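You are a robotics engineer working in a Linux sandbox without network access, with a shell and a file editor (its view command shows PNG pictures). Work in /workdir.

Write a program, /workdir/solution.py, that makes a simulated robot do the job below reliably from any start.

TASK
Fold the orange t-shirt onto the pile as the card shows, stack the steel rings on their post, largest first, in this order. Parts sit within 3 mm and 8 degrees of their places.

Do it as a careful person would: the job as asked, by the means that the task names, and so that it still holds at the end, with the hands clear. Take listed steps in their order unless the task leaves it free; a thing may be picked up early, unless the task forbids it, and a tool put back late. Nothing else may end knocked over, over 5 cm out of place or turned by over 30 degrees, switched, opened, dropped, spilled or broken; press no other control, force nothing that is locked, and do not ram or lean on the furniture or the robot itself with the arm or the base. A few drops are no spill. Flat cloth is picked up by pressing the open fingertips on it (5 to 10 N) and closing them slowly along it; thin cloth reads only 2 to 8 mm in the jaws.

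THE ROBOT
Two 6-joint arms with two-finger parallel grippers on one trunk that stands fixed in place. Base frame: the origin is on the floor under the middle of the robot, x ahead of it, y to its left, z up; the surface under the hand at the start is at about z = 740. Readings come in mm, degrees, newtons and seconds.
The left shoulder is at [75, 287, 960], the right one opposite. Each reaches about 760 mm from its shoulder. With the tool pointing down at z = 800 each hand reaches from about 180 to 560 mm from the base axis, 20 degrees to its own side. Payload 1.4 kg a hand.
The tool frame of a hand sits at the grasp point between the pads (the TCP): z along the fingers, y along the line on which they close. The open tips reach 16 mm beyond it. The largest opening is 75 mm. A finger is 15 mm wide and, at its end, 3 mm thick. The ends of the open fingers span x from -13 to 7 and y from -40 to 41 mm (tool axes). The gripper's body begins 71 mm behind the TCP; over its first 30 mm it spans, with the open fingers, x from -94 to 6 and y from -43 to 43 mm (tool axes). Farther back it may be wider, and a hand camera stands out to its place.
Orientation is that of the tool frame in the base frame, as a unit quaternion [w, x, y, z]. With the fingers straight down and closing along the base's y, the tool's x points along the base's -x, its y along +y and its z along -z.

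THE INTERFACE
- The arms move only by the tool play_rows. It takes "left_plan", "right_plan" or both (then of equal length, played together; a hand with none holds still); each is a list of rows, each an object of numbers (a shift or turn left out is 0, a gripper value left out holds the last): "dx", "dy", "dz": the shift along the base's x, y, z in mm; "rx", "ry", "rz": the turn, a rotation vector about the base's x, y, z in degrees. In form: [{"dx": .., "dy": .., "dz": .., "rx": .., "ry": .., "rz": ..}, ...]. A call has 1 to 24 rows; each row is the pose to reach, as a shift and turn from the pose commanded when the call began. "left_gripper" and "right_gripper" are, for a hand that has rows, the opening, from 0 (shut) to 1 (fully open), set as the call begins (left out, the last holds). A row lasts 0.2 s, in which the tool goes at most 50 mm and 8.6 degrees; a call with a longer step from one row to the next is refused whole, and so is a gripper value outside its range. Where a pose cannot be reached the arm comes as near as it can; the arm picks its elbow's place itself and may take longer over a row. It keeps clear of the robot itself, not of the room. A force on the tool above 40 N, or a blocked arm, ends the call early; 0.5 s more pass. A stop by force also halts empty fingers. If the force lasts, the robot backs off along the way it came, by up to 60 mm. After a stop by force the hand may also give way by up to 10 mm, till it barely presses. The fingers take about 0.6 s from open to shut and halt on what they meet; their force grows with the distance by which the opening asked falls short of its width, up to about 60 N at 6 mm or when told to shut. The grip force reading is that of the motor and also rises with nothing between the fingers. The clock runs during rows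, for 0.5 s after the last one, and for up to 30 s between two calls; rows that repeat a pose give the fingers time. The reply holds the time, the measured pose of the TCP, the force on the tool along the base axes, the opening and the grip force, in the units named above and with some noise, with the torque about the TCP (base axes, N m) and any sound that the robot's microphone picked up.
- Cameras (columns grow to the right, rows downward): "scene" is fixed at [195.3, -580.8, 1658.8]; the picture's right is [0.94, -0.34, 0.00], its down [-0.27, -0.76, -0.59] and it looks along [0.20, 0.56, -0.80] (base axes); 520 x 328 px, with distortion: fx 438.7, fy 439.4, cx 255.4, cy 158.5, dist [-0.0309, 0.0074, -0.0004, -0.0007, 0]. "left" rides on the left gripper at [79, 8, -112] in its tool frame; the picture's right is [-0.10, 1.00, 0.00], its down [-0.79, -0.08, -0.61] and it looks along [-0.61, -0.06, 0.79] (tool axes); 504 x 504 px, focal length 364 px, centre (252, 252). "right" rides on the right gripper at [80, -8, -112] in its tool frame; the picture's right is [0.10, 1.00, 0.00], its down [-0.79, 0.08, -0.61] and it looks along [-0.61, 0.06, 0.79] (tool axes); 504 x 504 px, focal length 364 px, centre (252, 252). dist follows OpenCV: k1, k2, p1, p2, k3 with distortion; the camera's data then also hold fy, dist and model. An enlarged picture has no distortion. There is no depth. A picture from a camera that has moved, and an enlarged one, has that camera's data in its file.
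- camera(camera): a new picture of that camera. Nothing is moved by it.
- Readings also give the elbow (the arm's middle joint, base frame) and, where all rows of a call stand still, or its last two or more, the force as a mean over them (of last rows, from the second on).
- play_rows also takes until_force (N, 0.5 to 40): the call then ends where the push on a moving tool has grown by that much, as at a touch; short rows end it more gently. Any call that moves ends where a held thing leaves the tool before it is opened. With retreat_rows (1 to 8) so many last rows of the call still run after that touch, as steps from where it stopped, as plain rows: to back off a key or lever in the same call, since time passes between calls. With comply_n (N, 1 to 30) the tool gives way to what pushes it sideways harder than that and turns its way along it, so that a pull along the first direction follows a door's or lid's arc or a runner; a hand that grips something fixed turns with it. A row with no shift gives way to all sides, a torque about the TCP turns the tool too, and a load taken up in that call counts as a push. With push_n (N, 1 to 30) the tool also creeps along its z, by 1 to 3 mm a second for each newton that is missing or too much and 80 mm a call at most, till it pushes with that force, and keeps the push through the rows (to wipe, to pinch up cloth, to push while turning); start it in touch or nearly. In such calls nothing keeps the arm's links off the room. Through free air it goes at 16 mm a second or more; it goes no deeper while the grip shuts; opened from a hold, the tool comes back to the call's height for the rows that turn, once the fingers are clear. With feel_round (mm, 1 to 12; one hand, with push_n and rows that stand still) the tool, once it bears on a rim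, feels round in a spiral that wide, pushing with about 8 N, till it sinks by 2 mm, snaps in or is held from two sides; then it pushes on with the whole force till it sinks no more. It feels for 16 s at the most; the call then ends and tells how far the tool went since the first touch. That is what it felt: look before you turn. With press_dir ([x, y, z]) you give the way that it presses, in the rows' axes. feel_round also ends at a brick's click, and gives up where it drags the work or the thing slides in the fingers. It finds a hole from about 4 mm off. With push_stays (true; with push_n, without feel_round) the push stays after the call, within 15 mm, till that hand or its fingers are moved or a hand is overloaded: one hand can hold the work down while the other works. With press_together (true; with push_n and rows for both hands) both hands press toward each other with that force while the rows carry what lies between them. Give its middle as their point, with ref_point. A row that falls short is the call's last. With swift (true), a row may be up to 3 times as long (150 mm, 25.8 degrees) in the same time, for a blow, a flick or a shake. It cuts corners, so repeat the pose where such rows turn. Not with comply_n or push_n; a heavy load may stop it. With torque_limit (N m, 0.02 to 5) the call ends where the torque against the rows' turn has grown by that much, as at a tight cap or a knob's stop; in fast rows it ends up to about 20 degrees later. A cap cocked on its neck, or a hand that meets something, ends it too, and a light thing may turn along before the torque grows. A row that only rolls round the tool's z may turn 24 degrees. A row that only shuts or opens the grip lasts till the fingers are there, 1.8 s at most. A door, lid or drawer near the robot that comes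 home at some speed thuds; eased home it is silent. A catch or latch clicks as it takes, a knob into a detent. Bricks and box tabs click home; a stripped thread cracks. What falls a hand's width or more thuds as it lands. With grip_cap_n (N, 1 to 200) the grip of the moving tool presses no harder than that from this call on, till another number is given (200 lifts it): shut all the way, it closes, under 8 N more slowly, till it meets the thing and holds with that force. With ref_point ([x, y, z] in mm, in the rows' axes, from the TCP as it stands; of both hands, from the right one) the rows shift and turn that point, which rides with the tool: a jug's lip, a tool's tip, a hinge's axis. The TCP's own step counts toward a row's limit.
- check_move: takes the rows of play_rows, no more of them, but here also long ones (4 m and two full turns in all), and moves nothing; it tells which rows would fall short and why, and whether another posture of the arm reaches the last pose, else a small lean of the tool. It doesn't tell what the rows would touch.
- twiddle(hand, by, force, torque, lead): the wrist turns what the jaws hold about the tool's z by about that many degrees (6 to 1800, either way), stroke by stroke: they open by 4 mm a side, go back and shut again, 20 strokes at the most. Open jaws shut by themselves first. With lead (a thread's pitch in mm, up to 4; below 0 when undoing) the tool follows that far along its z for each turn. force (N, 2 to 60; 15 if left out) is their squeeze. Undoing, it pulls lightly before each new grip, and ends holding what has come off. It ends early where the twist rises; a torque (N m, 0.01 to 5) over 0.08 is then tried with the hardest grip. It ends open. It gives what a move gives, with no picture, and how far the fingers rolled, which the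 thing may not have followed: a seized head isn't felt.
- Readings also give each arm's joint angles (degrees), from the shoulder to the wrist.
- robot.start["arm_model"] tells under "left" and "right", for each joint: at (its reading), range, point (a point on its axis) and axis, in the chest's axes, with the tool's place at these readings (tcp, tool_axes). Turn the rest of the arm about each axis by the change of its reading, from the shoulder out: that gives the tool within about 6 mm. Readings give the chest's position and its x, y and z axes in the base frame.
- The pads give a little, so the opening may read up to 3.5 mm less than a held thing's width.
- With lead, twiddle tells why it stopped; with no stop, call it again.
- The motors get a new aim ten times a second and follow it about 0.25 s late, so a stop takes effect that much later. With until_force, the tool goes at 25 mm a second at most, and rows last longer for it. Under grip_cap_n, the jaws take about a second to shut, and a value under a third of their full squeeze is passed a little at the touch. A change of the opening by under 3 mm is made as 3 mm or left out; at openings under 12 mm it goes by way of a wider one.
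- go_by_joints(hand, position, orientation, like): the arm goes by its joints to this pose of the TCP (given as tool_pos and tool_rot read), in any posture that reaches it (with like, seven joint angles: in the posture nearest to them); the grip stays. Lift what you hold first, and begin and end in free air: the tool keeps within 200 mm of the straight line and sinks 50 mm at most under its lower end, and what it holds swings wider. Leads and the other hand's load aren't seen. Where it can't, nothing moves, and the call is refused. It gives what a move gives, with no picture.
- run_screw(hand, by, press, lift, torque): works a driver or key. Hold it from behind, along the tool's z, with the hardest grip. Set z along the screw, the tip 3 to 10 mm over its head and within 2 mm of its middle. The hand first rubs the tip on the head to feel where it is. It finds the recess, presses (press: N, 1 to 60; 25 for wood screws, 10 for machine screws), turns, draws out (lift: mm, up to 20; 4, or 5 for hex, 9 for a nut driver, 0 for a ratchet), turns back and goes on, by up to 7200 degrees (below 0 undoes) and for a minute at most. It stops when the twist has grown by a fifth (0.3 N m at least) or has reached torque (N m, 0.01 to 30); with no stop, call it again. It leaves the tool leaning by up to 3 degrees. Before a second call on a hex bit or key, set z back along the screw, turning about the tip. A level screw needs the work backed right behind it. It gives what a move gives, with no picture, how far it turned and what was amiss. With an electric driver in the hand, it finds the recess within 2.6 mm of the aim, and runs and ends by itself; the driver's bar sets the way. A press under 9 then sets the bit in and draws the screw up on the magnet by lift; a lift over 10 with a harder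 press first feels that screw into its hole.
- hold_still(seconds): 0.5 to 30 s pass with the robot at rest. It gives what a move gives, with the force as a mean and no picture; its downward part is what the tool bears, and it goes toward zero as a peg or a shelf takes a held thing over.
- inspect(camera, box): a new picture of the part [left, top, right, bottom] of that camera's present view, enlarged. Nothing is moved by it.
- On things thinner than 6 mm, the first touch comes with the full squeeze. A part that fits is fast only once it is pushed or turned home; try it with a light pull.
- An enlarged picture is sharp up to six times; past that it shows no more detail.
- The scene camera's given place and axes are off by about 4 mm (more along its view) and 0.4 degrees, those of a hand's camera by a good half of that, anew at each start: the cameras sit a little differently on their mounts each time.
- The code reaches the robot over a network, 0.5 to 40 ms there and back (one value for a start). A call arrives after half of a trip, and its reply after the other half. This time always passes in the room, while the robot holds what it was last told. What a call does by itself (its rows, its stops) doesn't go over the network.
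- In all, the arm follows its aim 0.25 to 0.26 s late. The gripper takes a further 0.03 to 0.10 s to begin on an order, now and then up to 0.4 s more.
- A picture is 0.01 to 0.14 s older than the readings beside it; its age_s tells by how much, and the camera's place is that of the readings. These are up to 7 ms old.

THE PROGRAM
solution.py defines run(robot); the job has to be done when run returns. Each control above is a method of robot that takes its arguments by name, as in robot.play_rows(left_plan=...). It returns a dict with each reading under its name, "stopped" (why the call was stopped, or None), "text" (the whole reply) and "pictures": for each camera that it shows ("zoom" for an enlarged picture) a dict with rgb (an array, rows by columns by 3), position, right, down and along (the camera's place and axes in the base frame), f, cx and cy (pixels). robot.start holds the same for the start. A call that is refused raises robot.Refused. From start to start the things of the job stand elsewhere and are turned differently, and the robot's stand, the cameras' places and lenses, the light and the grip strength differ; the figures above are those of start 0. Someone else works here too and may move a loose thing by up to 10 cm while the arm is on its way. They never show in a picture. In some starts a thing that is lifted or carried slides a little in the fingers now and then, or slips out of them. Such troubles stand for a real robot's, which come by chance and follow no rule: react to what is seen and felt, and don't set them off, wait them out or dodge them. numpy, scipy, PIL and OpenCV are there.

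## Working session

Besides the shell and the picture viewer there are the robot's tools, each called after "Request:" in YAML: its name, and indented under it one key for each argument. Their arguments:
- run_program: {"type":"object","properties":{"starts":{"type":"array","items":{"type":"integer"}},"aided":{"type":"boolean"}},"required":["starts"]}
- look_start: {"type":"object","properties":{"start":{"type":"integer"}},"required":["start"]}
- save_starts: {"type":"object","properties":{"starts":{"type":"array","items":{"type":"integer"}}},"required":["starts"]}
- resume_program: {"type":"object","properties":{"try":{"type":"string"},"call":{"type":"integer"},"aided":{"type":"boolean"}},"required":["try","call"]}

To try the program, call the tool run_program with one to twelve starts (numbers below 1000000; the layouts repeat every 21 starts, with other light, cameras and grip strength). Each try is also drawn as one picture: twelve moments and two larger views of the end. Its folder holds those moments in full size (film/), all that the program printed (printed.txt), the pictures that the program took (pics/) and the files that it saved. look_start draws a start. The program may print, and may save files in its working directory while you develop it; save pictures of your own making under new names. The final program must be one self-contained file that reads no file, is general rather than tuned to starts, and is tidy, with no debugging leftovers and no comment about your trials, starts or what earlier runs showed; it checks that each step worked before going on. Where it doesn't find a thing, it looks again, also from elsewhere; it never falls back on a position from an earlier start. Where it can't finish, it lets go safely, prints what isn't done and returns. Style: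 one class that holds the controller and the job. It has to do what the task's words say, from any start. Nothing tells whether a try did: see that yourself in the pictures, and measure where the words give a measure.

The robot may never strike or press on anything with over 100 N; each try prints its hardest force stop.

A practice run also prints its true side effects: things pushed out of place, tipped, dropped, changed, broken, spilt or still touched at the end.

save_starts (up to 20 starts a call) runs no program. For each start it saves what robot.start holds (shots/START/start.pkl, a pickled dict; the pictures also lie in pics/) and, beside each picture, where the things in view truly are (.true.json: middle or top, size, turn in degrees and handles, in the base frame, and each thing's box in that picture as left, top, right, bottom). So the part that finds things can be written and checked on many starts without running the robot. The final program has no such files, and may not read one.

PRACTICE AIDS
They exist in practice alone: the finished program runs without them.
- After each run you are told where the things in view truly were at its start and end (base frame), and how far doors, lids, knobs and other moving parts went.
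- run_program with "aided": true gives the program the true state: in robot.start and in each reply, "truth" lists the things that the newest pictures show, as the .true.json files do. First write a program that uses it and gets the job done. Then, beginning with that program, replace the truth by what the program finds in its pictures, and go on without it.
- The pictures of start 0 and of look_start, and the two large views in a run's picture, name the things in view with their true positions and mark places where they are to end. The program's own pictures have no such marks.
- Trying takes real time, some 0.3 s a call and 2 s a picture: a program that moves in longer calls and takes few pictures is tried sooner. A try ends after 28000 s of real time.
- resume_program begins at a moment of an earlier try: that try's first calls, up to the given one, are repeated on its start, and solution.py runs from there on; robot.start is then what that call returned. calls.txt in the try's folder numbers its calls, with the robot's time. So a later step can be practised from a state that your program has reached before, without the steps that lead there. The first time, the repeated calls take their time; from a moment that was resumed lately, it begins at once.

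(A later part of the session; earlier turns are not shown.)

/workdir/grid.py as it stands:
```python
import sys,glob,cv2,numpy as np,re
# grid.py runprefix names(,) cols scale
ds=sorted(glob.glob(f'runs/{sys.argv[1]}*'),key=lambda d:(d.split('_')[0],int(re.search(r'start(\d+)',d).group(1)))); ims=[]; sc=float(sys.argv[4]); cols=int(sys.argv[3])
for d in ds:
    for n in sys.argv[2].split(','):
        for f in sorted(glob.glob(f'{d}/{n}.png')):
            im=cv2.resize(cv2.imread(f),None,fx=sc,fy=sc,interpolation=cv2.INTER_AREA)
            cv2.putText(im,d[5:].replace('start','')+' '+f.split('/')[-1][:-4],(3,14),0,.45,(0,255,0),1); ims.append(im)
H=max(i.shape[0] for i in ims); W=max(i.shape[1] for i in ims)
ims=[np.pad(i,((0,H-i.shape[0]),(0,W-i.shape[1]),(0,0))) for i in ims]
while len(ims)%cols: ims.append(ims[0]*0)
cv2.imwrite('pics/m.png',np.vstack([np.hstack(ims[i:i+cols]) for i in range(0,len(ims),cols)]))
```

Request:
run_program:
  starts: [9,30,51,72,93,114,135,156,177,198,219,240]
  aided: true

```text
start 9: the program ran to its end; ended at 123 s after 66 calls; force stops 0; side effects: none; picture: runs/008_start9/film.png
truly, at the start (base frame, mm): orange t-shirt middle [412.0, 244.0, 742.0], its own corners (two of the hem, then the upper outer ends) [[181.0, 78.0, 742.0], [180.0, 411.0, 742.0], [527.0, 497.0, 743.0], [527.0, -8.0, 743.0]], the middle of its top edge [615.0, 244.0, 742.0], 100% lying open; large ballast ring middle [488.0, -303.0, 746.0], turned 11.0 degrees; medium ballast ring middle [598.0, -114.0, 746.0], turned 55.0 degrees; small ballast ring middle [600.0, -321.0, 746.0], turned -139.0 degrees; tiny ballast ring middle [522.0, -193.0, 746.0], turned 9.0 degrees; probe box middle [230.0, -410.0, 755.0], turned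 -87.0 degrees; gauge block box middle [320.0, -410.0, 754.0], turned -94.0 degrees; brown carton left bottom flap middle [250.0, -610.0, 748.0], turned to 0.0 degrees (shut 90.0, open 0.0); brown carton left wall middle [335.0, -610.0, 748.0], turned to 2.0 degrees (shut 90.0, open 0.0); brown carton front bottom flap middle [246.0, -645.0, 742.0], turned to 0.0 degrees (shut 90.0, open 0.0); load cell box middle [410.0, -410.0, 760.0], turned -85.0 degrees; brown carton middle [335.0, -645.0, 742.0], turned -90.0 degrees; brown carton left top flap middle [420.0, -610.0, 748.0], turned to 0.0 degrees (shut 90.0, open 0.0); brown carton front top flap middle [424.0, -645.0, 742.0], turned to 0.0 degrees (shut 90.0, open 0.0); folded orange t-shirt middle [289.0, -177.0, 771.0], turned -85.0 degrees; folded orange t-shirt middle [301.0, -169.0, 750.0], turned -88.0 degrees
truly, at the end (base frame, mm): orange t-shirt middle [415.0, 236.0, 748.0], its own corners (two of the hem, then the upper outer ends) [[193.0, 208.0, 747.0], [189.0, 311.0, 748.0], [531.0, 203.0, 769.0], [546.0, 252.0, 753.0]], the middle of its top edge [611.0, 215.0, 742.0], 52% lying open; large ballast ring middle [488.0, -303.0, 746.0], turned 11.0 degrees; medium ballast ring middle [598.0, -114.0, 746.0], turned 55.0 degrees; small ballast ring middle [600.0, -321.0, 746.0], turned -139.0 degrees; tiny ballast ring middle [522.0, -193.0, 746.0], turned 9.0 degrees; folded orange t-shirt middle [289.0, -177.0, 771.0], turned -85.0 degrees; folded orange t-shirt middle [301.0, -169.0, 750.0], turned -88.0 degrees; probe box middle [230.0, -410.0, 755.0], turned -87.0 degrees; gauge block box middle [320.0, -410.0, 754.0], turned -94.0 degrees; load cell box middle [410.0, -410.0, 760.0], turned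 -85.0 degrees; address label middle [560.0, -430.0, 815.0], turned -90.0 degrees
truly, parts that move: brown carton left bottom flap turns from 90 (shut) to 0 (open) degrees: 0 at the start, 0 to 0 on the way, 0 at the end; brown carton left wall turns from 90 (shut) to 0 (open) degrees: 2 at the start, 2 to 2 on the way, 2 at the end; brown carton front bottom flap turns from 90 (shut) to 0 (open) degrees: 0 at the start, 0 to 0 on the way, 0 at the end; brown carton left top flap turns from 90 (shut) to 0 (open) degrees: 0 at the start, 0 to 0 on the way, 0 at the end; brown carton front top flap turns from 90 (shut) to 0 (open) degrees: 0 at the start, 0 to 0 on the way, 0 at the end; brown carton back wall turns from 90 (shut) to 0 (open) degrees: 178 at the start, 178 to 178 on the way, 178 at the end

start 30: the program ran to its end; ended at 118 s after 66 calls; force stops 1, the hardest at 40 N; side effects: none; picture: runs/008_start30/film.png
truly, at the start (base frame, mm): orange t-shirt middle [412.0, 244.0, 742.0], its own corners (two of the hem, then the upper outer ends) [[181.0, 77.0, 742.0], [181.0, 410.0, 742.0], [527.0, 496.0, 743.0], [527.0, -8.0, 743.0]], the middle of its top edge [615.0, 244.0, 742.0], 100% lying open; large ballast ring middle [488.0, -303.0, 746.0], turned 11.0 degrees; medium ballast ring middle [598.0, -114.0, 746.0], turned 55.0 degrees; small ballast ring middle [600.0, -321.0, 746.0], turned -139.0 degrees; tiny ballast ring middle [522.0, -193.0, 746.0], turned 9.0 degrees; folded orange t-shirt middle [289.0, -177.0, 771.0], turned -85.0 degrees; folded orange t-shirt middle [301.0, -170.0, 750.0], turned -88.0 degrees; gauge block box middle [320.0, -410.0, 754.0], turned -94.0 degrees; load cell box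 middle [410.0, -410.0, 760.0], turned -85.0 degrees; probe box middle [230.0, -410.0, 755.0], turned -87.0 degrees; address label middle [560.0, -430.0, 815.0], turned -90.0 degrees; label feeder middle [586.0, -430.0, 777.0], turned -90.0 degrees; folding card middle [740.0, -171.0, 834.0], turned -94.0 degrees
truly, at the end (base frame, mm): orange t-shirt middle [280.0, -172.0, 804.0], its own corners (two of the hem, then the upper outer ends) [[227.0, -106.0, 783.0], [401.0, -146.0, 798.0], [316.0, -99.0, 784.0], [305.0, -226.0, 787.0]], the middle of its top edge [366.0, -198.0, 813.0], 19% lying open; large ballast ring middle [488.0, -303.0, 746.0], turned 11.0 degrees; small ballast ring middle [600.0, -321.0, 746.0], turned -139.0 degrees; folded orange t-shirt middle [289.0, -177.0, 771.0], turned -85.0 degrees; folded orange t-shirt middle [301.0, -170.0, 750.0], turned -88.0 degrees; probe box middle [230.0, -410.0, 755.0], turned -87.0 degrees; gauge block box middle [320.0, -410.0, 754.0], turned -94.0 degrees; load cell box middle [410.0, -410.0, 760.0], turned -85.0 degrees; address label middle [560.0, -430.0, 815.0], turned -90.0 degrees
truly, parts that move: brown carton back bottom flap turns from 90 (shut) to 0 (open) degrees: 0 at the start, 0 to 0 on the way, 0 at the end; brown carton left wall turns from 90 (shut) to 0 (open) degrees: 2 at the start, 2 to 2 on the way, 2 at the end; brown carton left bottom flap turns from 90 (shut) to 0 (open) degrees: 0 at the start, 0 to 0 on the way, 0 at the end; brown carton front bottom flap turns from 90 (shut) to 0 (open) degrees: 0 at the start, 0 to 0 on the way, 0 at the end; brown carton left top flap turns from 90 (shut) to 0 (open) degrees: 0 at the start, 0 to 0 on the way, 0 at the end; brown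 carton front top flap turns from 90 (shut) to 0 (open) degrees: 0 at the start, 0 to 0 on the way, 0 at the end; brown carton back wall turns from 90 (shut) to 0 (open) degrees: 178 at the start, 178 to 178 on the way, 178 at the end

start 51: the program ran to its end; ended at 110 s after 59 calls; force stops 0; side effects: none; picture: runs/008_start51/film.png
truly, at the start (base frame, mm): orange t-shirt middle [412.0, 244.0, 742.0], its own corners (two of the hem, then the upper outer ends) [[181.0, 77.0, 742.0], [181.0, 410.0, 742.0], [527.0, 496.0, 743.0], [527.0, -8.0, 743.0]], the middle of its top edge [615.0, 244.0, 742.0], 100% lying open; large ballast ring middle [488.0, -303.0, 746.0], turned 11.0 degrees; medium ballast ring middle [598.0, -114.0, 746.0], turned 55.0 degrees; small ballast ring middle [600.0, -321.0, 746.0], turned -139.0 degrees; tiny ballast ring middle [522.0, -193.0, 746.0], turned 9.0 degrees; folded orange t-shirt middle [289.0, -177.0, 771.0], turned -85.0 degrees; folded orange t-shirt middle [301.0, -170.0, 750.0], turned -88.0 degrees; gauge block box middle [320.0, -410.0, 754.0], turned -94.0 degrees; load cell box middle [410.0, -410.0, 760.0], turned -85.0 degrees; probe box middle [230.0, -410.0, 755.0], turned -87.0 degrees; address label middle [560.0, -430.0, 815.0], turned -90.0 degrees; label feeder middle [586.0, -430.0, 777.0], turned -90.0 degrees; folding card middle [740.0, -171.0, 834.0], turned -94.0 degrees
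truly, at the end (base frame, mm): orange t-shirt middle [313.0, -62.0, 771.0], its own corners (two of the hem, then the upper outer ends) [[354.0, 21.0, 742.0], [352.0, -42.0, 741.0], [295.0, -107.0, 818.0], [404.0, -53.0, 741.0]], the middle of its top edge [435.0, -121.0, 743.0], 27% lying open; large ballast ring middle [488.0, -303.0, 746.0], turned 11.0 degrees; medium ballast ring middle [598.0, -114.0, 746.0], turned 55.0 degrees; small ballast ring middle [600.0, -321.0, 746.0], turned -139.0 degrees; tiny ballast ring middle [522.0, -193.0, 746.0], turned 9.0 degrees; folded orange t-shirt middle [289.0, -177.0, 771.0], turned -85.0 degrees; folded orange t-shirt middle [301.0, -170.0, 750.0], turned -88.0 degrees; probe box middle [230.0, -410.0, 755.0], turned -87.0 degrees; gauge block box middle [320.0, -410.0, 754.0], turned -94.0 degrees; load cell box middle [410.0, -410.0, 760.0], turned -85.0 degrees; address label middle [560.0, -430.0, 815.0], turned -90.0 degrees
truly, parts that move: brown carton left wall turns from 90 (shut) to 0 (open) degrees: 2 at the start, 2 to 2 on the way, 2 at the end; brown carton left bottom flap turns from 90 (shut) to 0 (open) degrees: 0 at the start, 0 to 0 on the way, 0 at the end; brown carton front bottom flap turns from 90 (shut) to 0 (open) degrees: 0 at the start, 0 to 0 on the way, 0 at the end; brown carton left top flap turns from 90 (shut) to 0 (open) degrees: 0 at the start, 0 to 0 on the way, 0 at the end; brown carton front top flap turns from 90 (shut) to 0 (open) degrees: 0 at the start, 0 to 0 on the way, 0 at the end; brown carton back wall turns from 90 (shut) to 0 (open) degrees: 178 at the start, 178 to 178 on the way, 178 at the end; brown carton back top flap turns from 90 (shut) to 0 (open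) degrees: 0 at the start, 0 to 0 on the way, 0 at the end

start 72: the program ran to its end; ended at 129 s after 64 calls; force stops 0; side effects: none; picture: runs/008_start72/film.png
truly, at the start (base frame, mm): orange t-shirt middle [412.0, 244.0, 742.0], its own corners (two of the hem, then the upper outer ends) [[181.0, 78.0, 742.0], [180.0, 411.0, 742.0], [527.0, 497.0, 743.0], [527.0, -8.0, 743.0]], the middle of its top edge [615.0, 244.0, 742.0], 100% lying open; large ballast ring middle [488.0, -303.0, 746.0], turned 11.0 degrees; medium ballast ring middle [598.0, -114.0, 746.0], turned 55.0 degrees; small ballast ring middle [600.0, -321.0, 746.0], turned -139.0 degrees; tiny ballast ring middle [522.0, -193.0, 746.0], turned 9.0 degrees; probe box middle [230.0, -410.0, 755.0], turned -87.0 degrees; gauge block box middle [320.0, -410.0, 754.0], turned -94.0 degrees; brown carton left bottom flap middle [250.0, -610.0, 748.0], turned to 0.0 degrees (shut 90.0, open 0.0); brown carton left wall middle [335.0, -610.0, 748.0], turned to 2.0 degrees (shut 90.0, open 0.0); brown carton front bottom flap middle [246.0, -645.0, 742.0], turned to 0.0 degrees (shut 90.0, open 0.0); load cell box middle [410.0, -410.0, 760.0], turned -85.0 degrees; brown carton middle [335.0, -645.0, 742.0], turned -90.0 degrees; folded orange t-shirt middle [289.0, -177.0, 771.0], turned -85.0 degrees; folded orange t-shirt middle [301.0, -169.0, 750.0], turned -88.0 degrees; brown carton left top flap middle [420.0, -610.0, 748.0], turned to 0.0 degrees (shut 90.0, open 0.0); brown carton front top flap middle [424.0, -645.0, 742.0], turned to 0.0 degrees (shut 90.0, open 0.0)
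truly, at the end (base frame, mm): orange t-shirt middle [293.0, -146.0, 802.0], its own corners (two of the hem, then the upper outer ends) [[313.0, -63.0, 804.0], [391.0, -56.0, 776.0], [367.0, -58.0, 760.0], [320.0, -193.0, 812.0]], the middle of its top edge [380.0, -173.0, 805.0], 20% lying open; large ballast ring middle [488.0, -303.0, 746.0], turned 11.0 degrees; small ballast ring middle [600.0, -321.0, 746.0], turned -139.0 degrees; tiny ballast ring middle [522.0, -193.0, 746.0], turned 9.0 degrees; folded orange t-shirt middle [289.0, -177.0, 771.0], turned -85.0 degrees; folded orange t-shirt middle [301.0, -169.0, 750.0], turned -88.0 degrees; probe box middle [230.0, -410.0, 755.0], turned -87.0 degrees; gauge block box middle [320.0, -410.0, 754.0], turned -94.0 degrees; load cell box middle [410.0, -410.0, 760.0], turned -85.0 degrees; address label middle [560.0, -430.0, 815.0], turned -90.0 degrees
truly, parts that move: brown carton left bottom flap turns from 90 (shut) to 0 (open) degrees: 0 at the start, 0 to 0 on the way, 0 at the end; brown carton left wall turns from 90 (shut) to 0 (open) degrees: 2 at the start, 2 to 2 on the way, 2 at the end; brown carton front bottom flap turns from 90 (shut) to 0 (open) degrees: 0 at the start, 0 to 0 on the way, 0 at the end; brown carton left top flap turns from 90 (shut) to 0 (open) degrees: 0 at the start, 0 to 0 on the way, 0 at the end; brown carton front top flap turns from 90 (shut) to 0 (open) degrees: 0 at the start, 0 to 0 on the way, 0 at the end; brown carton back bottom flap turns from 90 (shut) to 0 (open) degrees: 0 at the start, 0 to 0 on the way, 0 at the end; brown carton back wall turns from 90 (shut) to 0 (open) degrees: 178 at the start, 178 to 178 on the way, 178 at the end

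start 93: the program ran to its end; ended at 151 s after 86 calls; force stops 0; side effects: none; picture: runs/008_start93/film.png
truly, at the start (base frame, mm): orange t-shirt middle [412.0, 244.0, 742.0], its own corners (two of the hem, then the upper outer ends) [[181.0, 77.0, 742.0], [181.0, 410.0, 742.0], [527.0, 496.0, 743.0], [527.0, -8.0, 743.0]], the middle of its top edge [615.0, 244.0, 742.0], 100% lying open; large ballast ring middle [488.0, -303.0, 746.0], turned 11.0 degrees; medium ballast ring middle [598.0, -114.0, 746.0], turned 55.0 degrees; small ballast ring middle [600.0, -321.0, 746.0], turned -139.0 degrees; tiny ballast ring middle [522.0, -193.0, 746.0], turned 9.0 degrees; probe box middle [230.0, -410.0, 755.0], turned -87.0 degrees; gauge block box middle [320.0, -410.0, 754.0], turned -94.0 degrees; brown carton left bottom flap middle [250.0, -610.0, 748.0], turned to 0.0 degrees (shut 90.0, open 0.0); brown carton left wall middle [335.0, -610.0, 748.0], turned to 2.0 degrees (shut 90.0, open 0.0); brown carton front bottom flap middle [246.0, -645.0, 742.0], turned to 0.0 degrees (shut 90.0, open 0.0); load cell box middle [410.0, -410.0, 760.0], turned -85.0 degrees; brown carton middle [335.0, -645.0, 742.0], turned -90.0 degrees; folded orange t-shirt middle [289.0, -177.0, 771.0], turned -85.0 degrees; brown carton left top flap middle [420.0, -610.0, 748.0], turned to 0.0 degrees (shut 90.0, open 0.0); folded orange t-shirt middle [301.0, -170.0, 750.0], turned -88.0 degrees; brown carton front top flap middle [424.0, -645.0, 742.0], turned to 0.0 degrees (shut 90.0, open 0.0)
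truly, at the end (base frame, mm): orange t-shirt middle [307.0, 252.0, 743.0], its own corners (two of the hem, then the upper outer ends) [[118.0, 213.0, 687.0], [111.0, 286.0, 710.0], [404.0, 240.0, 772.0], [405.0, 246.0, 750.0]], the middle of its top edge [507.0, 243.0, 742.0], 52% lying open; large ballast ring middle [488.0, -303.0, 746.0], turned 11.0 degrees; medium ballast ring middle [598.0, -114.0, 746.0], turned 55.0 degrees; small ballast ring middle [600.0, -321.0, 746.0], turned -139.0 degrees; tiny ballast ring middle [522.0, -193.0, 746.0], turned 9.0 degrees; folded orange t-shirt middle [271.0, -153.0, 771.0], turned -69.0 degrees; folded orange t-shirt middle [289.0, -147.0, 750.0], turned -78.0 degrees; probe box middle [230.0, -410.0, 755.0], turned -87.0 degrees; gauge block box middle [320.0, -410.0, 754.0], turned -94.0 degrees; load cell box middle [410.0, -410.0, 760.0], turned -85.0 degrees; address label middle [560.0, -430.0, 815.0], turned -90.0 degrees
truly, parts that move: brown carton left bottom flap turns from 90 (shut) to 0 (open) degrees: 0 at the start, 0 to 0 on the way, 0 at the end; brown carton left wall turns from 90 (shut) to 0 (open) degrees: 2 at the start, 2 to 2 on the way, 2 at the end; brown carton front bottom flap turns from 90 (shut) to 0 (open) degrees: 0 at the start, 0 to 0 on the way, 0 at the end; brown carton left top flap turns from 90 (shut) to 0 (open) degrees: 0 at the start, 0 to 0 on the way, 0 at the end; brown carton front top flap turns from 90 (shut) to 0 (open) degrees: 0 at the start, 0 to 0 on the way, 0 at the end; brown carton back wall turns from 90 (shut) to 0 (open) degrees: 178 at the start, 178 to 178 on the way, 178 at the end

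start 114: the program crashed; ended at 64 s after 39 calls; force stops 0; side effects: none; picture: runs/008_start114/film.png
truly, at the start (base frame, mm): orange t-shirt middle [412.0, 244.0, 742.0], its own corners (two of the hem, then the upper outer ends) [[181.0, 78.0, 742.0], [180.0, 411.0, 742.0], [527.0, 497.0, 743.0], [527.0, -8.0, 743.0]], the middle of its top edge [615.0, 244.0, 742.0], 100% lying open; large ballast ring middle [488.0, -303.0, 746.0], turned 11.0 degrees; medium ballast ring middle [598.0, -114.0, 746.0], turned 55.0 degrees; small ballast ring middle [600.0, -321.0, 746.0], turned -139.0 degrees; tiny ballast ring middle [522.0, -193.0, 746.0], turned 9.0 degrees; probe box middle [230.0, -410.0, 755.0], turned -87.0 degrees; gauge block box middle [320.0, -410.0, 754.0], turned -94.0 degrees; brown carton left bottom flap middle [250.0, -610.0, 748.0], turned to 0.0 degrees (shut 90.0, open 0.0); brown carton left wall middle [335.0, -610.0, 748.0], turned to 2.0 degrees (shut 90.0, open 0.0); brown carton front bottom flap middle [246.0, -645.0, 742.0], turned to 0.0 degrees (shut 90.0, open 0.0); load cell box middle [410.0, -410.0, 760.0], turned -85.0 degrees; brown carton middle [335.0, -645.0, 742.0], turned -90.0 degrees; brown carton left top flap middle [420.0, -610.0, 748.0], turned to 0.0 degrees (shut 90.0, open 0.0); folded orange t-shirt middle [289.0, -177.0, 771.0], turned -85.0 degrees; folded orange t-shirt middle [301.0, -169.0, 750.0], turned -88.0 degrees; brown carton front top flap middle [424.0, -645.0, 742.0], turned to 0.0 degrees (shut 90.0, open 0.0)
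truly, at the end (base frame, mm): orange t-shirt middle [496.0, 240.0, 757.0], its own corners (two of the hem, then the upper outer ends) [[467.0, 262.0, 774.0], [480.0, 194.0, 777.0], [507.0, 297.0, 758.0], [445.0, 173.0, 753.0]], the middle of its top edge [610.0, 231.0, 742.0], 25% lying open; large ballast ring middle [488.0, -303.0, 746.0], turned 11.0 degrees; medium ballast ring middle [598.0, -114.0, 746.0], turned 55.0 degrees; small ballast ring middle [600.0, -321.0, 746.0], turned -139.0 degrees; tiny ballast ring middle [522.0, -193.0, 746.0], turned 9.0 degrees; folded orange t-shirt middle [289.0, -177.0, 771.0], turned -85.0 degrees; folded orange t-shirt middle [301.0, -169.0, 750.0], turned -88.0 degrees; probe box middle [230.0, -410.0, 755.0], turned -87.0 degrees; address label middle [560.0, -430.0, 815.0], turned -90.0 degrees; label feeder middle [586.0, -430.0, 777.0], turned -90.0 degrees; folding card middle [740.0, -171.0, 834.0], turned -94.0 degrees
truly, parts that move: brown carton left bottom flap turns from 90 (shut) to 0 (open) degrees: 0 at the start, 0 to 0 on the way, 0 at the end; brown carton left wall turns from 90 (shut) to 0 (open) degrees: 2 at the start, 2 to 2 on the way, 2 at the end; brown carton front bottom flap turns from 90 (shut) to 0 (open) degrees: 0 at the start, 0 to 0 on the way, 0 at the end; brown carton left top flap turns from 90 (shut) to 0 (open) degrees: 0 at the start, 0 to 0 on the way, 0 at the end; brown carton front top flap turns from 90 (shut) to 0 (open) degrees: 0 at the start, 0 to 0 on the way, 0 at the end
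Traceback (most recent call last):
  File "solution.py", line 417, in run
    b.hem(P,**HEM[k%4]); P=b.overview('o2'); b.check('hem')
                           ~~~~~~~~~~^^^^^^
  File "solution.py", line 304, in overview
    s.travel(H,p,R,0,hold=1,point=A(0,0,0)); s.settle(H,2,2); pic=s.cam(H)
                                             ~~~~~~~~^^^^^^^
  File "solution.py", line 218, in settle
    self.send(hand, [np.where(off, goal + lead, self.sent[hand])])
    ~~~~~~~~~^^^^^^^^^^^^^^^^^^^^^^^^^^^^^^^^^^^^^^^^^^^^^^^^^^^^^
  File "solution.py", line 160, in send
    reply = self.call('play_rows', **{hand + '_plan': plan}, **options)
  File "solution.py", line 241, in call
    r=Job.call(s,name,**a); s.n+=1
  File "solution.py", line 62, in call
    reply = getattr(self.robot, name)(**arguments)
Refused: row 1 steps farther than a row can; nothing moved

start 135: the program ran to its end; ended at 118 s after 61 calls; force stops 0; side effects: none; picture: runs/008_start135/film.png
truly, at the start (base frame, mm): orange t-shirt middle [412.0, 244.0, 742.0], its own corners (two of the hem, then the upper outer ends) [[181.0, 77.0, 742.0], [181.0, 410.0, 742.0], [527.0, 496.0, 743.0], [527.0, -8.0, 743.0]], the middle of its top edge [615.0, 244.0, 742.0], 100% lying open; large ballast ring middle [488.0, -303.0, 746.0], turned 11.0 degrees; medium ballast ring middle [598.0, -114.0, 746.0], turned 55.0 degrees; small ballast ring middle [600.0, -321.0, 746.0], turned -139.0 degrees; tiny ballast ring middle [522.0, -193.0, 746.0], turned 9.0 degrees; probe box middle [230.0, -410.0, 755.0], turned -87.0 degrees; gauge block box middle [320.0, -410.0, 754.0], turned -94.0 degrees; brown carton left bottom flap middle [250.0, -610.0, 748.0], turned to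 0.0 degrees (shut 90.0, open 0.0); brown carton left wall middle [335.0, -610.0, 748.0], turned to 2.0 degrees (shut 90.0, open 0.0); brown carton front bottom flap middle [246.0, -645.0, 742.0], turned to 0.0 degrees (shut 90.0, open 0.0); load cell box middle [410.0, -410.0, 760.0], turned -85.0 degrees; brown carton middle [335.0, -645.0, 742.0], turned -90.0 degrees; folded orange t-shirt middle [289.0, -177.0, 771.0], turned -85.0 degrees; folded orange t-shirt middle [301.0, -170.0, 750.0], turned -88.0 degrees; brown carton left top flap middle [420.0, -610.0, 748.0], turned to 0.0 degrees (shut 90.0, open 0.0); brown carton front top flap middle [424.0, -645.0, 742.0], turned to 0.0 degrees (shut 90.0, open 0.0)
truly, at the end (base frame, mm): orange t-shirt middle [412.0, 240.0, 749.0], its own corners (two of the hem, then the upper outer ends) [[192.0, 214.0, 747.0], [248.0, 391.0, 745.0], [448.0, 318.0, 765.0], [454.0, 151.0, 767.0]], the middle of its top edge [610.0, 243.0, 742.0], 51% lying open; large ballast ring middle [488.0, -303.0, 746.0], turned 11.0 degrees; medium ballast ring middle [598.0, -114.0, 746.0], turned 55.0 degrees; small ballast ring middle [600.0, -321.0, 746.0], turned -139.0 degrees; tiny ballast ring middle [522.0, -193.0, 746.0], turned 9.0 degrees; folded orange t-shirt middle [289.0, -177.0, 771.0], turned -85.0 degrees; folded orange t-shirt middle [301.0, -170.0, 750.0], turned -88.0 degrees; probe box middle [230.0, -410.0, 755.0], turned -87.0 degrees; gauge block box middle [320.0, -410.0, 754.0], turned -94.0 degrees; load cell box middle [410.0, -410.0, 760.0], turned -85.0 degrees; address label middle [560.0, -430.0, 815.0], turned -90.0 degrees
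truly, parts that move: brown carton left bottom flap turns from 90 (shut) to 0 (open) degrees: 0 at the start, 0 to 0 on the way, 0 at the end; brown carton left wall turns from 90 (shut) to 0 (open) degrees: 2 at the start, 2 to 2 on the way, 2 at the end; brown carton front bottom flap turns from 90 (shut) to 0 (open) degrees: 0 at the start, 0 to 0 on the way, 0 at the end; brown carton left top flap turns from 90 (shut) to 0 (open) degrees: 0 at the start, 0 to 0 on the way, 0 at the end; brown carton front top flap turns from 90 (shut) to 0 (open) degrees: 0 at the start, 0 to 0 on the way, 0 at the end; brown carton back wall turns from 90 (shut) to 0 (open) degrees: 178 at the start, 178 to 178 on the way, 178 at the end; brown carton back bottom flap turns from 90 (shut) to 0 (open) degrees: 0 at the start, 0 to 0 on the way, 0 at the end

start 156: the program ran to its end; ended at 121 s after 67 calls; force stops 0; side effects: none; picture: runs/008_start156/film.png
truly, at the start (base frame, mm): orange t-shirt middle [412.0, 244.0, 742.0], its own corners (two of the hem, then the upper outer ends) [[181.0, 77.0, 742.0], [181.0, 410.0, 742.0], [527.0, 496.0, 743.0], [527.0, -8.0, 743.0]], the middle of its top edge [615.0, 244.0, 742.0], 100% lying open; large ballast ring middle [488.0, -303.0, 746.0], turned 11.0 degrees; medium ballast ring middle [598.0, -114.0, 746.0], turned 55.0 degrees; small ballast ring middle [600.0, -321.0, 746.0], turned -139.0 degrees; tiny ballast ring middle [522.0, -193.0, 746.0], turned 9.0 degrees; folded orange t-shirt middle [289.0, -177.0, 771.0], turned -85.0 degrees; folded orange t-shirt middle [301.0, -170.0, 750.0], turned -88.0 degrees; gauge block box middle [320.0, -410.0, 754.0], turned -94.0 degrees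; load cell box middle [410.0, -410.0, 760.0], turned -85.0 degrees; probe box middle [230.0, -410.0, 755.0], turned -87.0 degrees; address label middle [560.0, -430.0, 815.0], turned -90.0 degrees; label feeder middle [586.0, -430.0, 777.0], turned -90.0 degrees; folding card middle [740.0, -171.0, 834.0], turned -94.0 degrees
truly, at the end (base frame, mm): orange t-shirt middle [296.0, -171.0, 808.0], its own corners (two of the hem, then the upper outer ends) [[241.0, -56.0, 759.0], [268.0, -130.0, 783.0], [373.0, -207.0, 808.0], [357.0, -202.0, 827.0]], the middle of its top edge [368.0, -180.0, 818.0], 19% lying open; large ballast ring middle [488.0, -303.0, 746.0], turned 11.0 degrees; medium ballast ring middle [598.0, -114.0, 746.0], turned 55.0 degrees; small ballast ring middle [600.0, -321.0, 746.0], turned -139.0 degrees; folded orange t-shirt middle [288.0, -176.0, 771.0], turned -85.0 degrees; folded orange t-shirt middle [300.0, -168.0, 750.0], turned -88.0 degrees; probe box middle [230.0, -410.0, 755.0], turned -87.0 degrees; gauge block box middle [320.0, -410.0, 754.0], turned -94.0 degrees; load cell box middle [410.0, -410.0, 760.0], turned -85.0 degrees; address label middle [560.0, -430.0, 815.0], turned -90.0 degrees
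truly, parts that move: brown carton left wall turns from 90 (shut) to 0 (open) degrees: 2 at the start, 2 to 2 on the way, 2 at the end; brown carton left bottom flap turns from 90 (shut) to 0 (open) degrees: 0 at the start, 0 to 0 on the way, 0 at the end; brown carton front bottom flap turns from 90 (shut) to 0 (open) degrees: 0 at the start, 0 to 0 on the way, 0 at the end; brown carton back wall turns from 90 (shut) to 0 (open) degrees: 178 at the start, 178 to 178 on the way, 178 at the end; brown carton back bottom flap turns from 90 (shut) to 0 (open) degrees: 0 at the start, 0 to 0 on the way, 0 at the end; brown carton back top flap turns from 90 (shut) to 0 (open) degrees: 0 at the start, 0 to 0 on the way, 0 at the end; brown carton left top flap turns from 90 (shut) to 0 (open) degrees: 0 at the start, 0 to 0 on the way, 0 at the end; brown carton front top flap turns from 90 (shut) to 0 (open) degrees: 0 at the start, 0 to 0 on the way, 0 at the end

start 177: the program ran to its end; ended at 129 s after 67 calls; force stops 0; side effects: none; picture: runs/008_start177/film.png
truly, at the start (base frame, mm): orange t-shirt middle [412.0, 244.0, 742.0], its own corners (two of the hem, then the upper outer ends) [[181.0, 77.0, 742.0], [181.0, 410.0, 742.0], [527.0, 496.0, 743.0], [527.0, -8.0, 743.0]], the middle of its top edge [615.0, 244.0, 742.0], 100% lying open; large ballast ring middle [488.0, -303.0, 746.0], turned 11.0 degrees; medium ballast ring middle [598.0, -114.0, 746.0], turned 55.0 degrees; small ballast ring middle [600.0, -321.0, 746.0], turned -139.0 degrees; tiny ballast ring middle [522.0, -193.0, 746.0], turned 9.0 degrees; folded orange t-shirt middle [289.0, -177.0, 771.0], turned -85.0 degrees; folded orange t-shirt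 middle [301.0, -170.0, 750.0], turned -88.0 degrees; load cell box middle [410.0, -410.0, 760.0], turned -85.0 degrees; gauge block box middle [320.0, -410.0, 754.0], turned -94.0 degrees; probe box middle [230.0, -410.0, 755.0], turned -87.0 degrees; address label middle [560.0, -430.0, 815.0], turned -90.0 degrees; label feeder middle [586.0, -430.0, 777.0], turned -90.0 degrees; folding card middle [740.0, -171.0, 834.0], turned -94.0 degrees
truly, at the end (base frame, mm): orange t-shirt middle [406.0, 235.0, 755.0], its own corners (two of the hem, then the upper outer ends) [[421.0, 107.0, 742.0], [414.0, 350.0, 742.0], [479.0, 201.0, 756.0], [491.0, 229.0, 755.0]], the middle of its top edge [515.0, 224.0, 742.0], 28% lying open; large ballast ring middle [488.0, -303.0, 746.0], turned 11.0 degrees; medium ballast ring middle [598.0, -114.0, 746.0], turned 55.0 degrees; small ballast ring middle [600.0, -321.0, 746.0], turned -139.0 degrees; tiny ballast ring middle [522.0, -193.0, 746.0], turned 9.0 degrees; folded orange t-shirt middle [289.0, -177.0, 771.0], turned -85.0 degrees; folded orange t-shirt middle [301.0, -170.0, 750.0], turned -88.0 degrees; probe box middle [230.0, -410.0, 755.0], turned -87.0 degrees; gauge block box middle [320.0, -410.0, 754.0], turned -94.0 degrees; load cell box middle [410.0, -410.0, 760.0], turned -85.0 degrees; address label middle [560.0, -430.0, 815.0], turned -90.0 degrees
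truly, parts that move: brown carton left wall turns from 90 (shut) to 0 (open) degrees: 2 at the start, 2 to 2 on the way, 2 at the end; brown carton left bottom flap turns from 90 (shut) to 0 (open) degrees: 0 at the start, 0 to 0 on the way, 0 at the end; brown carton front bottom flap turns from 90 (shut) to 0 (open) degrees: 0 at the start, 0 to 0 on the way, 0 at the end; brown carton left top flap turns from 90 (shut) to 0 (open) degrees: 0 at the start, 0 to 0 on the way, 0 at the end; brown carton front top flap turns from 90 (shut) to 0 (open) degrees: 0 at the start, 0 to 0 on the way, 0 at the end; brown carton back wall turns from 90 (shut) to 0 (open) degrees: 178 at the start, 178 to 178 on the way, 178 at the end

start 198: the program ran to its end; ended at 140 s after 81 calls; force stops 0; side effects: none; picture: runs/008_start198/film.png
truly, at the start (base frame, mm): orange t-shirt middle [412.0, 244.0, 742.0], its own corners (two of the hem, then the upper outer ends) [[181.0, 77.0, 742.0], [181.0, 410.0, 742.0], [527.0, 496.0, 743.0], [527.0, -8.0, 743.0]], the middle of its top edge [615.0, 244.0, 742.0], 100% lying open; large ballast ring middle [488.0, -303.0, 746.0], turned 11.0 degrees; medium ballast ring middle [598.0, -114.0, 746.0], turned 55.0 degrees; small ballast ring middle [600.0, -321.0, 746.0], turned -139.0 degrees; tiny ballast ring middle [522.0, -193.0, 746.0], turned 9.0 degrees; folded orange t-shirt middle [289.0, -177.0, 771.0], turned -85.0 degrees; folded orange t-shirt middle [301.0, -170.0, 750.0], turned -88.0 degrees; gauge block box middle [320.0, -410.0, 754.0], turned -94.0 degrees; load cell box middle [410.0, -410.0, 760.0], turned -85.0 degrees; address label middle [560.0, -430.0, 815.0], turned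 -90.0 degrees; label feeder middle [586.0, -430.0, 777.0], turned -90.0 degrees; folding card middle [740.0, -171.0, 834.0], turned -94.0 degrees
truly, at the end (base frame, mm): orange t-shirt middle [398.0, 244.0, 749.0], its own corners (two of the hem, then the upper outer ends) [[197.0, 157.0, 756.0], [210.0, 360.0, 759.0], [504.0, 245.0, 772.0], [504.0, 231.0, 751.0]], the middle of its top edge [597.0, 236.0, 742.0], 52% lying open; large ballast ring middle [488.0, -303.0, 746.0], turned 11.0 degrees; medium ballast ring middle [598.0, -114.0, 746.0], turned 55.0 degrees; small ballast ring middle [600.0, -321.0, 746.0], turned -139.0 degrees; tiny ballast ring middle [522.0, -193.0, 746.0], turned 9.0 degrees; folded orange t-shirt middle [289.0, -177.0, 771.0], turned -85.0 degrees; folded orange t-shirt middle [301.0, -170.0, 750.0], turned -88.0 degrees; probe box middle [230.0, -410.0, 755.0], turned -87.0 degrees; gauge block box middle [320.0, -410.0, 754.0], turned -94.0 degrees; load cell box middle [410.0, -410.0, 760.0], turned -85.0 degrees; address label middle [560.0, -430.0, 815.0], turned -90.0 degrees
truly, parts that move: brown carton left wall turns from 90 (shut) to 0 (open) degrees: 2 at the start, 2 to 2 on the way, 2 at the end; brown carton left bottom flap turns from 90 (shut) to 0 (open) degrees: 0 at the start, 0 to 0 on the way, 0 at the end; brown carton front bottom flap turns from 90 (shut) to 0 (open) degrees: 0 at the start, 0 to 0 on the way, 0 at the end; brown carton left top flap turns from 90 (shut) to 0 (open) degrees: 0 at the start, 0 to 0 on the way, 0 at the end; brown carton back wall turns from 90 (shut) to 0 (open) degrees: 178 at the start, 178 to 178 on the way, 178 at the end; brown carton back bottom flap turns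 from 90 (shut) to 0 (open) degrees: 0 at the start, 0 to 0 on the way, 0 at the end; brown carton front top flap turns from 90 (shut) to 0 (open) degrees: 0 at the start, 0 to 0 on the way, 0 at the end

start 219: the program ran to its end; ended at 116 s after 59 calls; force stops 0; side effects: none; picture: runs/008_start219/film.png
truly, at the start (base frame, mm): orange t-shirt middle [412.0, 244.0, 742.0], its own corners (two of the hem, then the upper outer ends) [[181.0, 77.0, 742.0], [181.0, 410.0, 742.0], [527.0, 496.0, 743.0], [527.0, -8.0, 743.0]], the middle of its top edge [615.0, 244.0, 742.0], 100% lying open; large ballast ring middle [488.0, -303.0, 746.0], turned 11.0 degrees; medium ballast ring middle [598.0, -114.0, 746.0], turned 55.0 degrees; small ballast ring middle [600.0, -321.0, 746.0], turned -139.0 degrees; tiny ballast ring middle [522.0, -193.0, 746.0], turned 9.0 degrees; folded orange t-shirt middle [289.0, -177.0, 771.0], turned -85.0 degrees; folded orange t-shirt middle [301.0, -170.0, 750.0], turned -88.0 degrees; gauge block box middle [320.0, -410.0, 754.0], turned -94.0 degrees; load cell box middle [410.0, -410.0, 760.0], turned -85.0 degrees; address label middle [560.0, -430.0, 815.0], turned -90.0 degrees; label feeder middle [586.0, -430.0, 777.0], turned -90.0 degrees; folding card middle [740.0, -171.0, 834.0], turned -94.0 degrees
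truly, at the end (base frame, mm): orange t-shirt middle [281.0, -161.0, 807.0], its own corners (two of the hem, then the upper outer ends) [[349.0, -153.0, 823.0], [346.0, -108.0, 783.0], [302.0, -122.0, 813.0], [300.0, -167.0, 790.0]], the middle of its top edge [351.0, -119.0, 783.0], 17% lying open; large ballast ring middle [488.0, -303.0, 746.0], turned 11.0 degrees; medium ballast ring middle [598.0, -114.0, 746.0], turned 55.0 degrees; small ballast ring middle [600.0, -321.0, 746.0], turned -139.0 degrees; folded orange t-shirt middle [289.0, -177.0, 771.0], turned -85.0 degrees; folded orange t-shirt middle [301.0, -170.0, 750.0], turned -88.0 degrees; probe box middle [230.0, -410.0, 755.0], turned -87.0 degrees; gauge block box middle [320.0, -410.0, 754.0], turned -94.0 degrees; load cell box middle [410.0, -410.0, 760.0], turned -85.0 degrees; address label middle [560.0, -430.0, 815.0], turned -90.0 degrees
truly, parts that move: brown carton left wall turns from 90 (shut) to 0 (open) degrees: 2 at the start, 2 to 2 on the way, 2 at the end; brown carton left bottom flap turns from 90 (shut) to 0 (open) degrees: 0 at the start, 0 to 0 on the way, 0 at the end; brown carton front bottom flap turns from 90 (shut) to 0 (open) degrees: 0 at the start, 0 to 0 on the way, 0 at the end; brown carton back wall turns from 90 (shut) to 0 (open) degrees: 178 at the start, 178 to 178 on the way, 178 at the end; brown carton back bottom flap turns from 90 (shut) to 0 (open) degrees: 0 at the start, 0 to 0 on the way, 0 at the end; brown carton left top flap turns from 90 (shut) to 0 (open) degrees: 0 at the start, 0 to 0 on the way, 0 at the end; brown carton front top flap turns from 90 (shut) to 0 (open) degrees: 0 at the start, 0 to 0 on the way, 0 at the end

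start 240: the program ran to its end; ended at 125 s after 65 calls; force stops 0; side effects: none; picture: runs/008_start240/film.png
truly, at the start (base frame, mm): orange t-shirt middle [412.0, 244.0, 742.0], its own corners (two of the hem, then the upper outer ends) [[181.0, 77.0, 742.0], [181.0, 410.0, 742.0], [527.0, 496.0, 743.0], [527.0, -8.0, 743.0]], the middle of its top edge [615.0, 244.0, 742.0], 100% lying open; large ballast ring middle [488.0, -303.0, 746.0], turned 11.0 degrees; medium ballast ring middle [598.0, -114.0, 746.0], turned 55.0 degrees; small ballast ring middle [600.0, -321.0, 746.0], turned -139.0 degrees; tiny ballast ring middle [522.0, -193.0, 746.0], turned 9.0 degrees; folded orange t-shirt middle [289.0, -177.0, 771.0], turned -85.0 degrees; folded orange t-shirt middle [301.0, -170.0, 750.0], turned -88.0 degrees; gauge block box middle [320.0, -410.0, 754.0], turned -94.0 degrees; probe box middle [230.0, -410.0, 755.0], turned -87.0 degrees; load cell box middle [410.0, -410.0, 760.0], turned -85.0 degrees; address label middle [560.0, -430.0, 815.0], turned -90.0 degrees; label feeder middle [586.0, -430.0, 777.0], turned -90.0 degrees
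truly, at the end (base frame, mm): orange t-shirt middle [354.0, -88.0, 775.0], its own corners (two of the hem, then the upper outer ends) [[272.0, -66.0, 788.0], [430.0, -71.0, 762.0], [418.0, -83.0, 758.0], [389.0, -42.0, 750.0]], the middle of its top edge [456.0, 8.0, 742.0], 30% lying open; large ballast ring middle [488.0, -303.0, 746.0], turned 11.0 degrees; small ballast ring middle [600.0, -321.0, 746.0], turned -139.0 degrees; folded orange t-shirt middle [289.0, -177.0, 771.0], turned -85.0 degrees; folded orange t-shirt middle [301.0, -170.0, 750.0], turned -88.0 degrees; probe box middle [230.0, -410.0, 755.0], turned -87.0 degrees; gauge block box middle [320.0, -410.0, 754.0], turned -94.0 degrees; load cell box middle [410.0, -410.0, 760.0], turned -85.0 degrees; address label middle [560.0, -430.0, 815.0], turned -90.0 degrees
truly, parts that move: brown carton left wall turns from 90 (shut) to 0 (open) degrees: 2 at the start, 2 to 2 on the way, 2 at the end; brown carton left bottom flap turns from 90 (shut) to 0 (open) degrees: 0 at the start, 0 to 0 on the way, 0 at the end; brown carton front bottom flap turns from 90 (shut) to 0 (open) degrees: 0 at the start, 0 to 0 on the way, 0 at the end; brown carton left top flap turns from 90 (shut) to 0 (open) degrees: 0 at the start, 0 to 0 on the way, 0 at the end; brown carton front top flap turns from 90 (shut) to 0 (open) degrees: 0 at the start, 0 to 0 on the way, 0 at the end; brown carton back wall turns from 90 (shut) to 0 (open) degrees: 178 at the start, 178 to 178 on the way, 178 at the end
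```

```bash
cd /workdir && python3 grid.py 008 o1,o2 8 0.5
```

```text
(no output)
```

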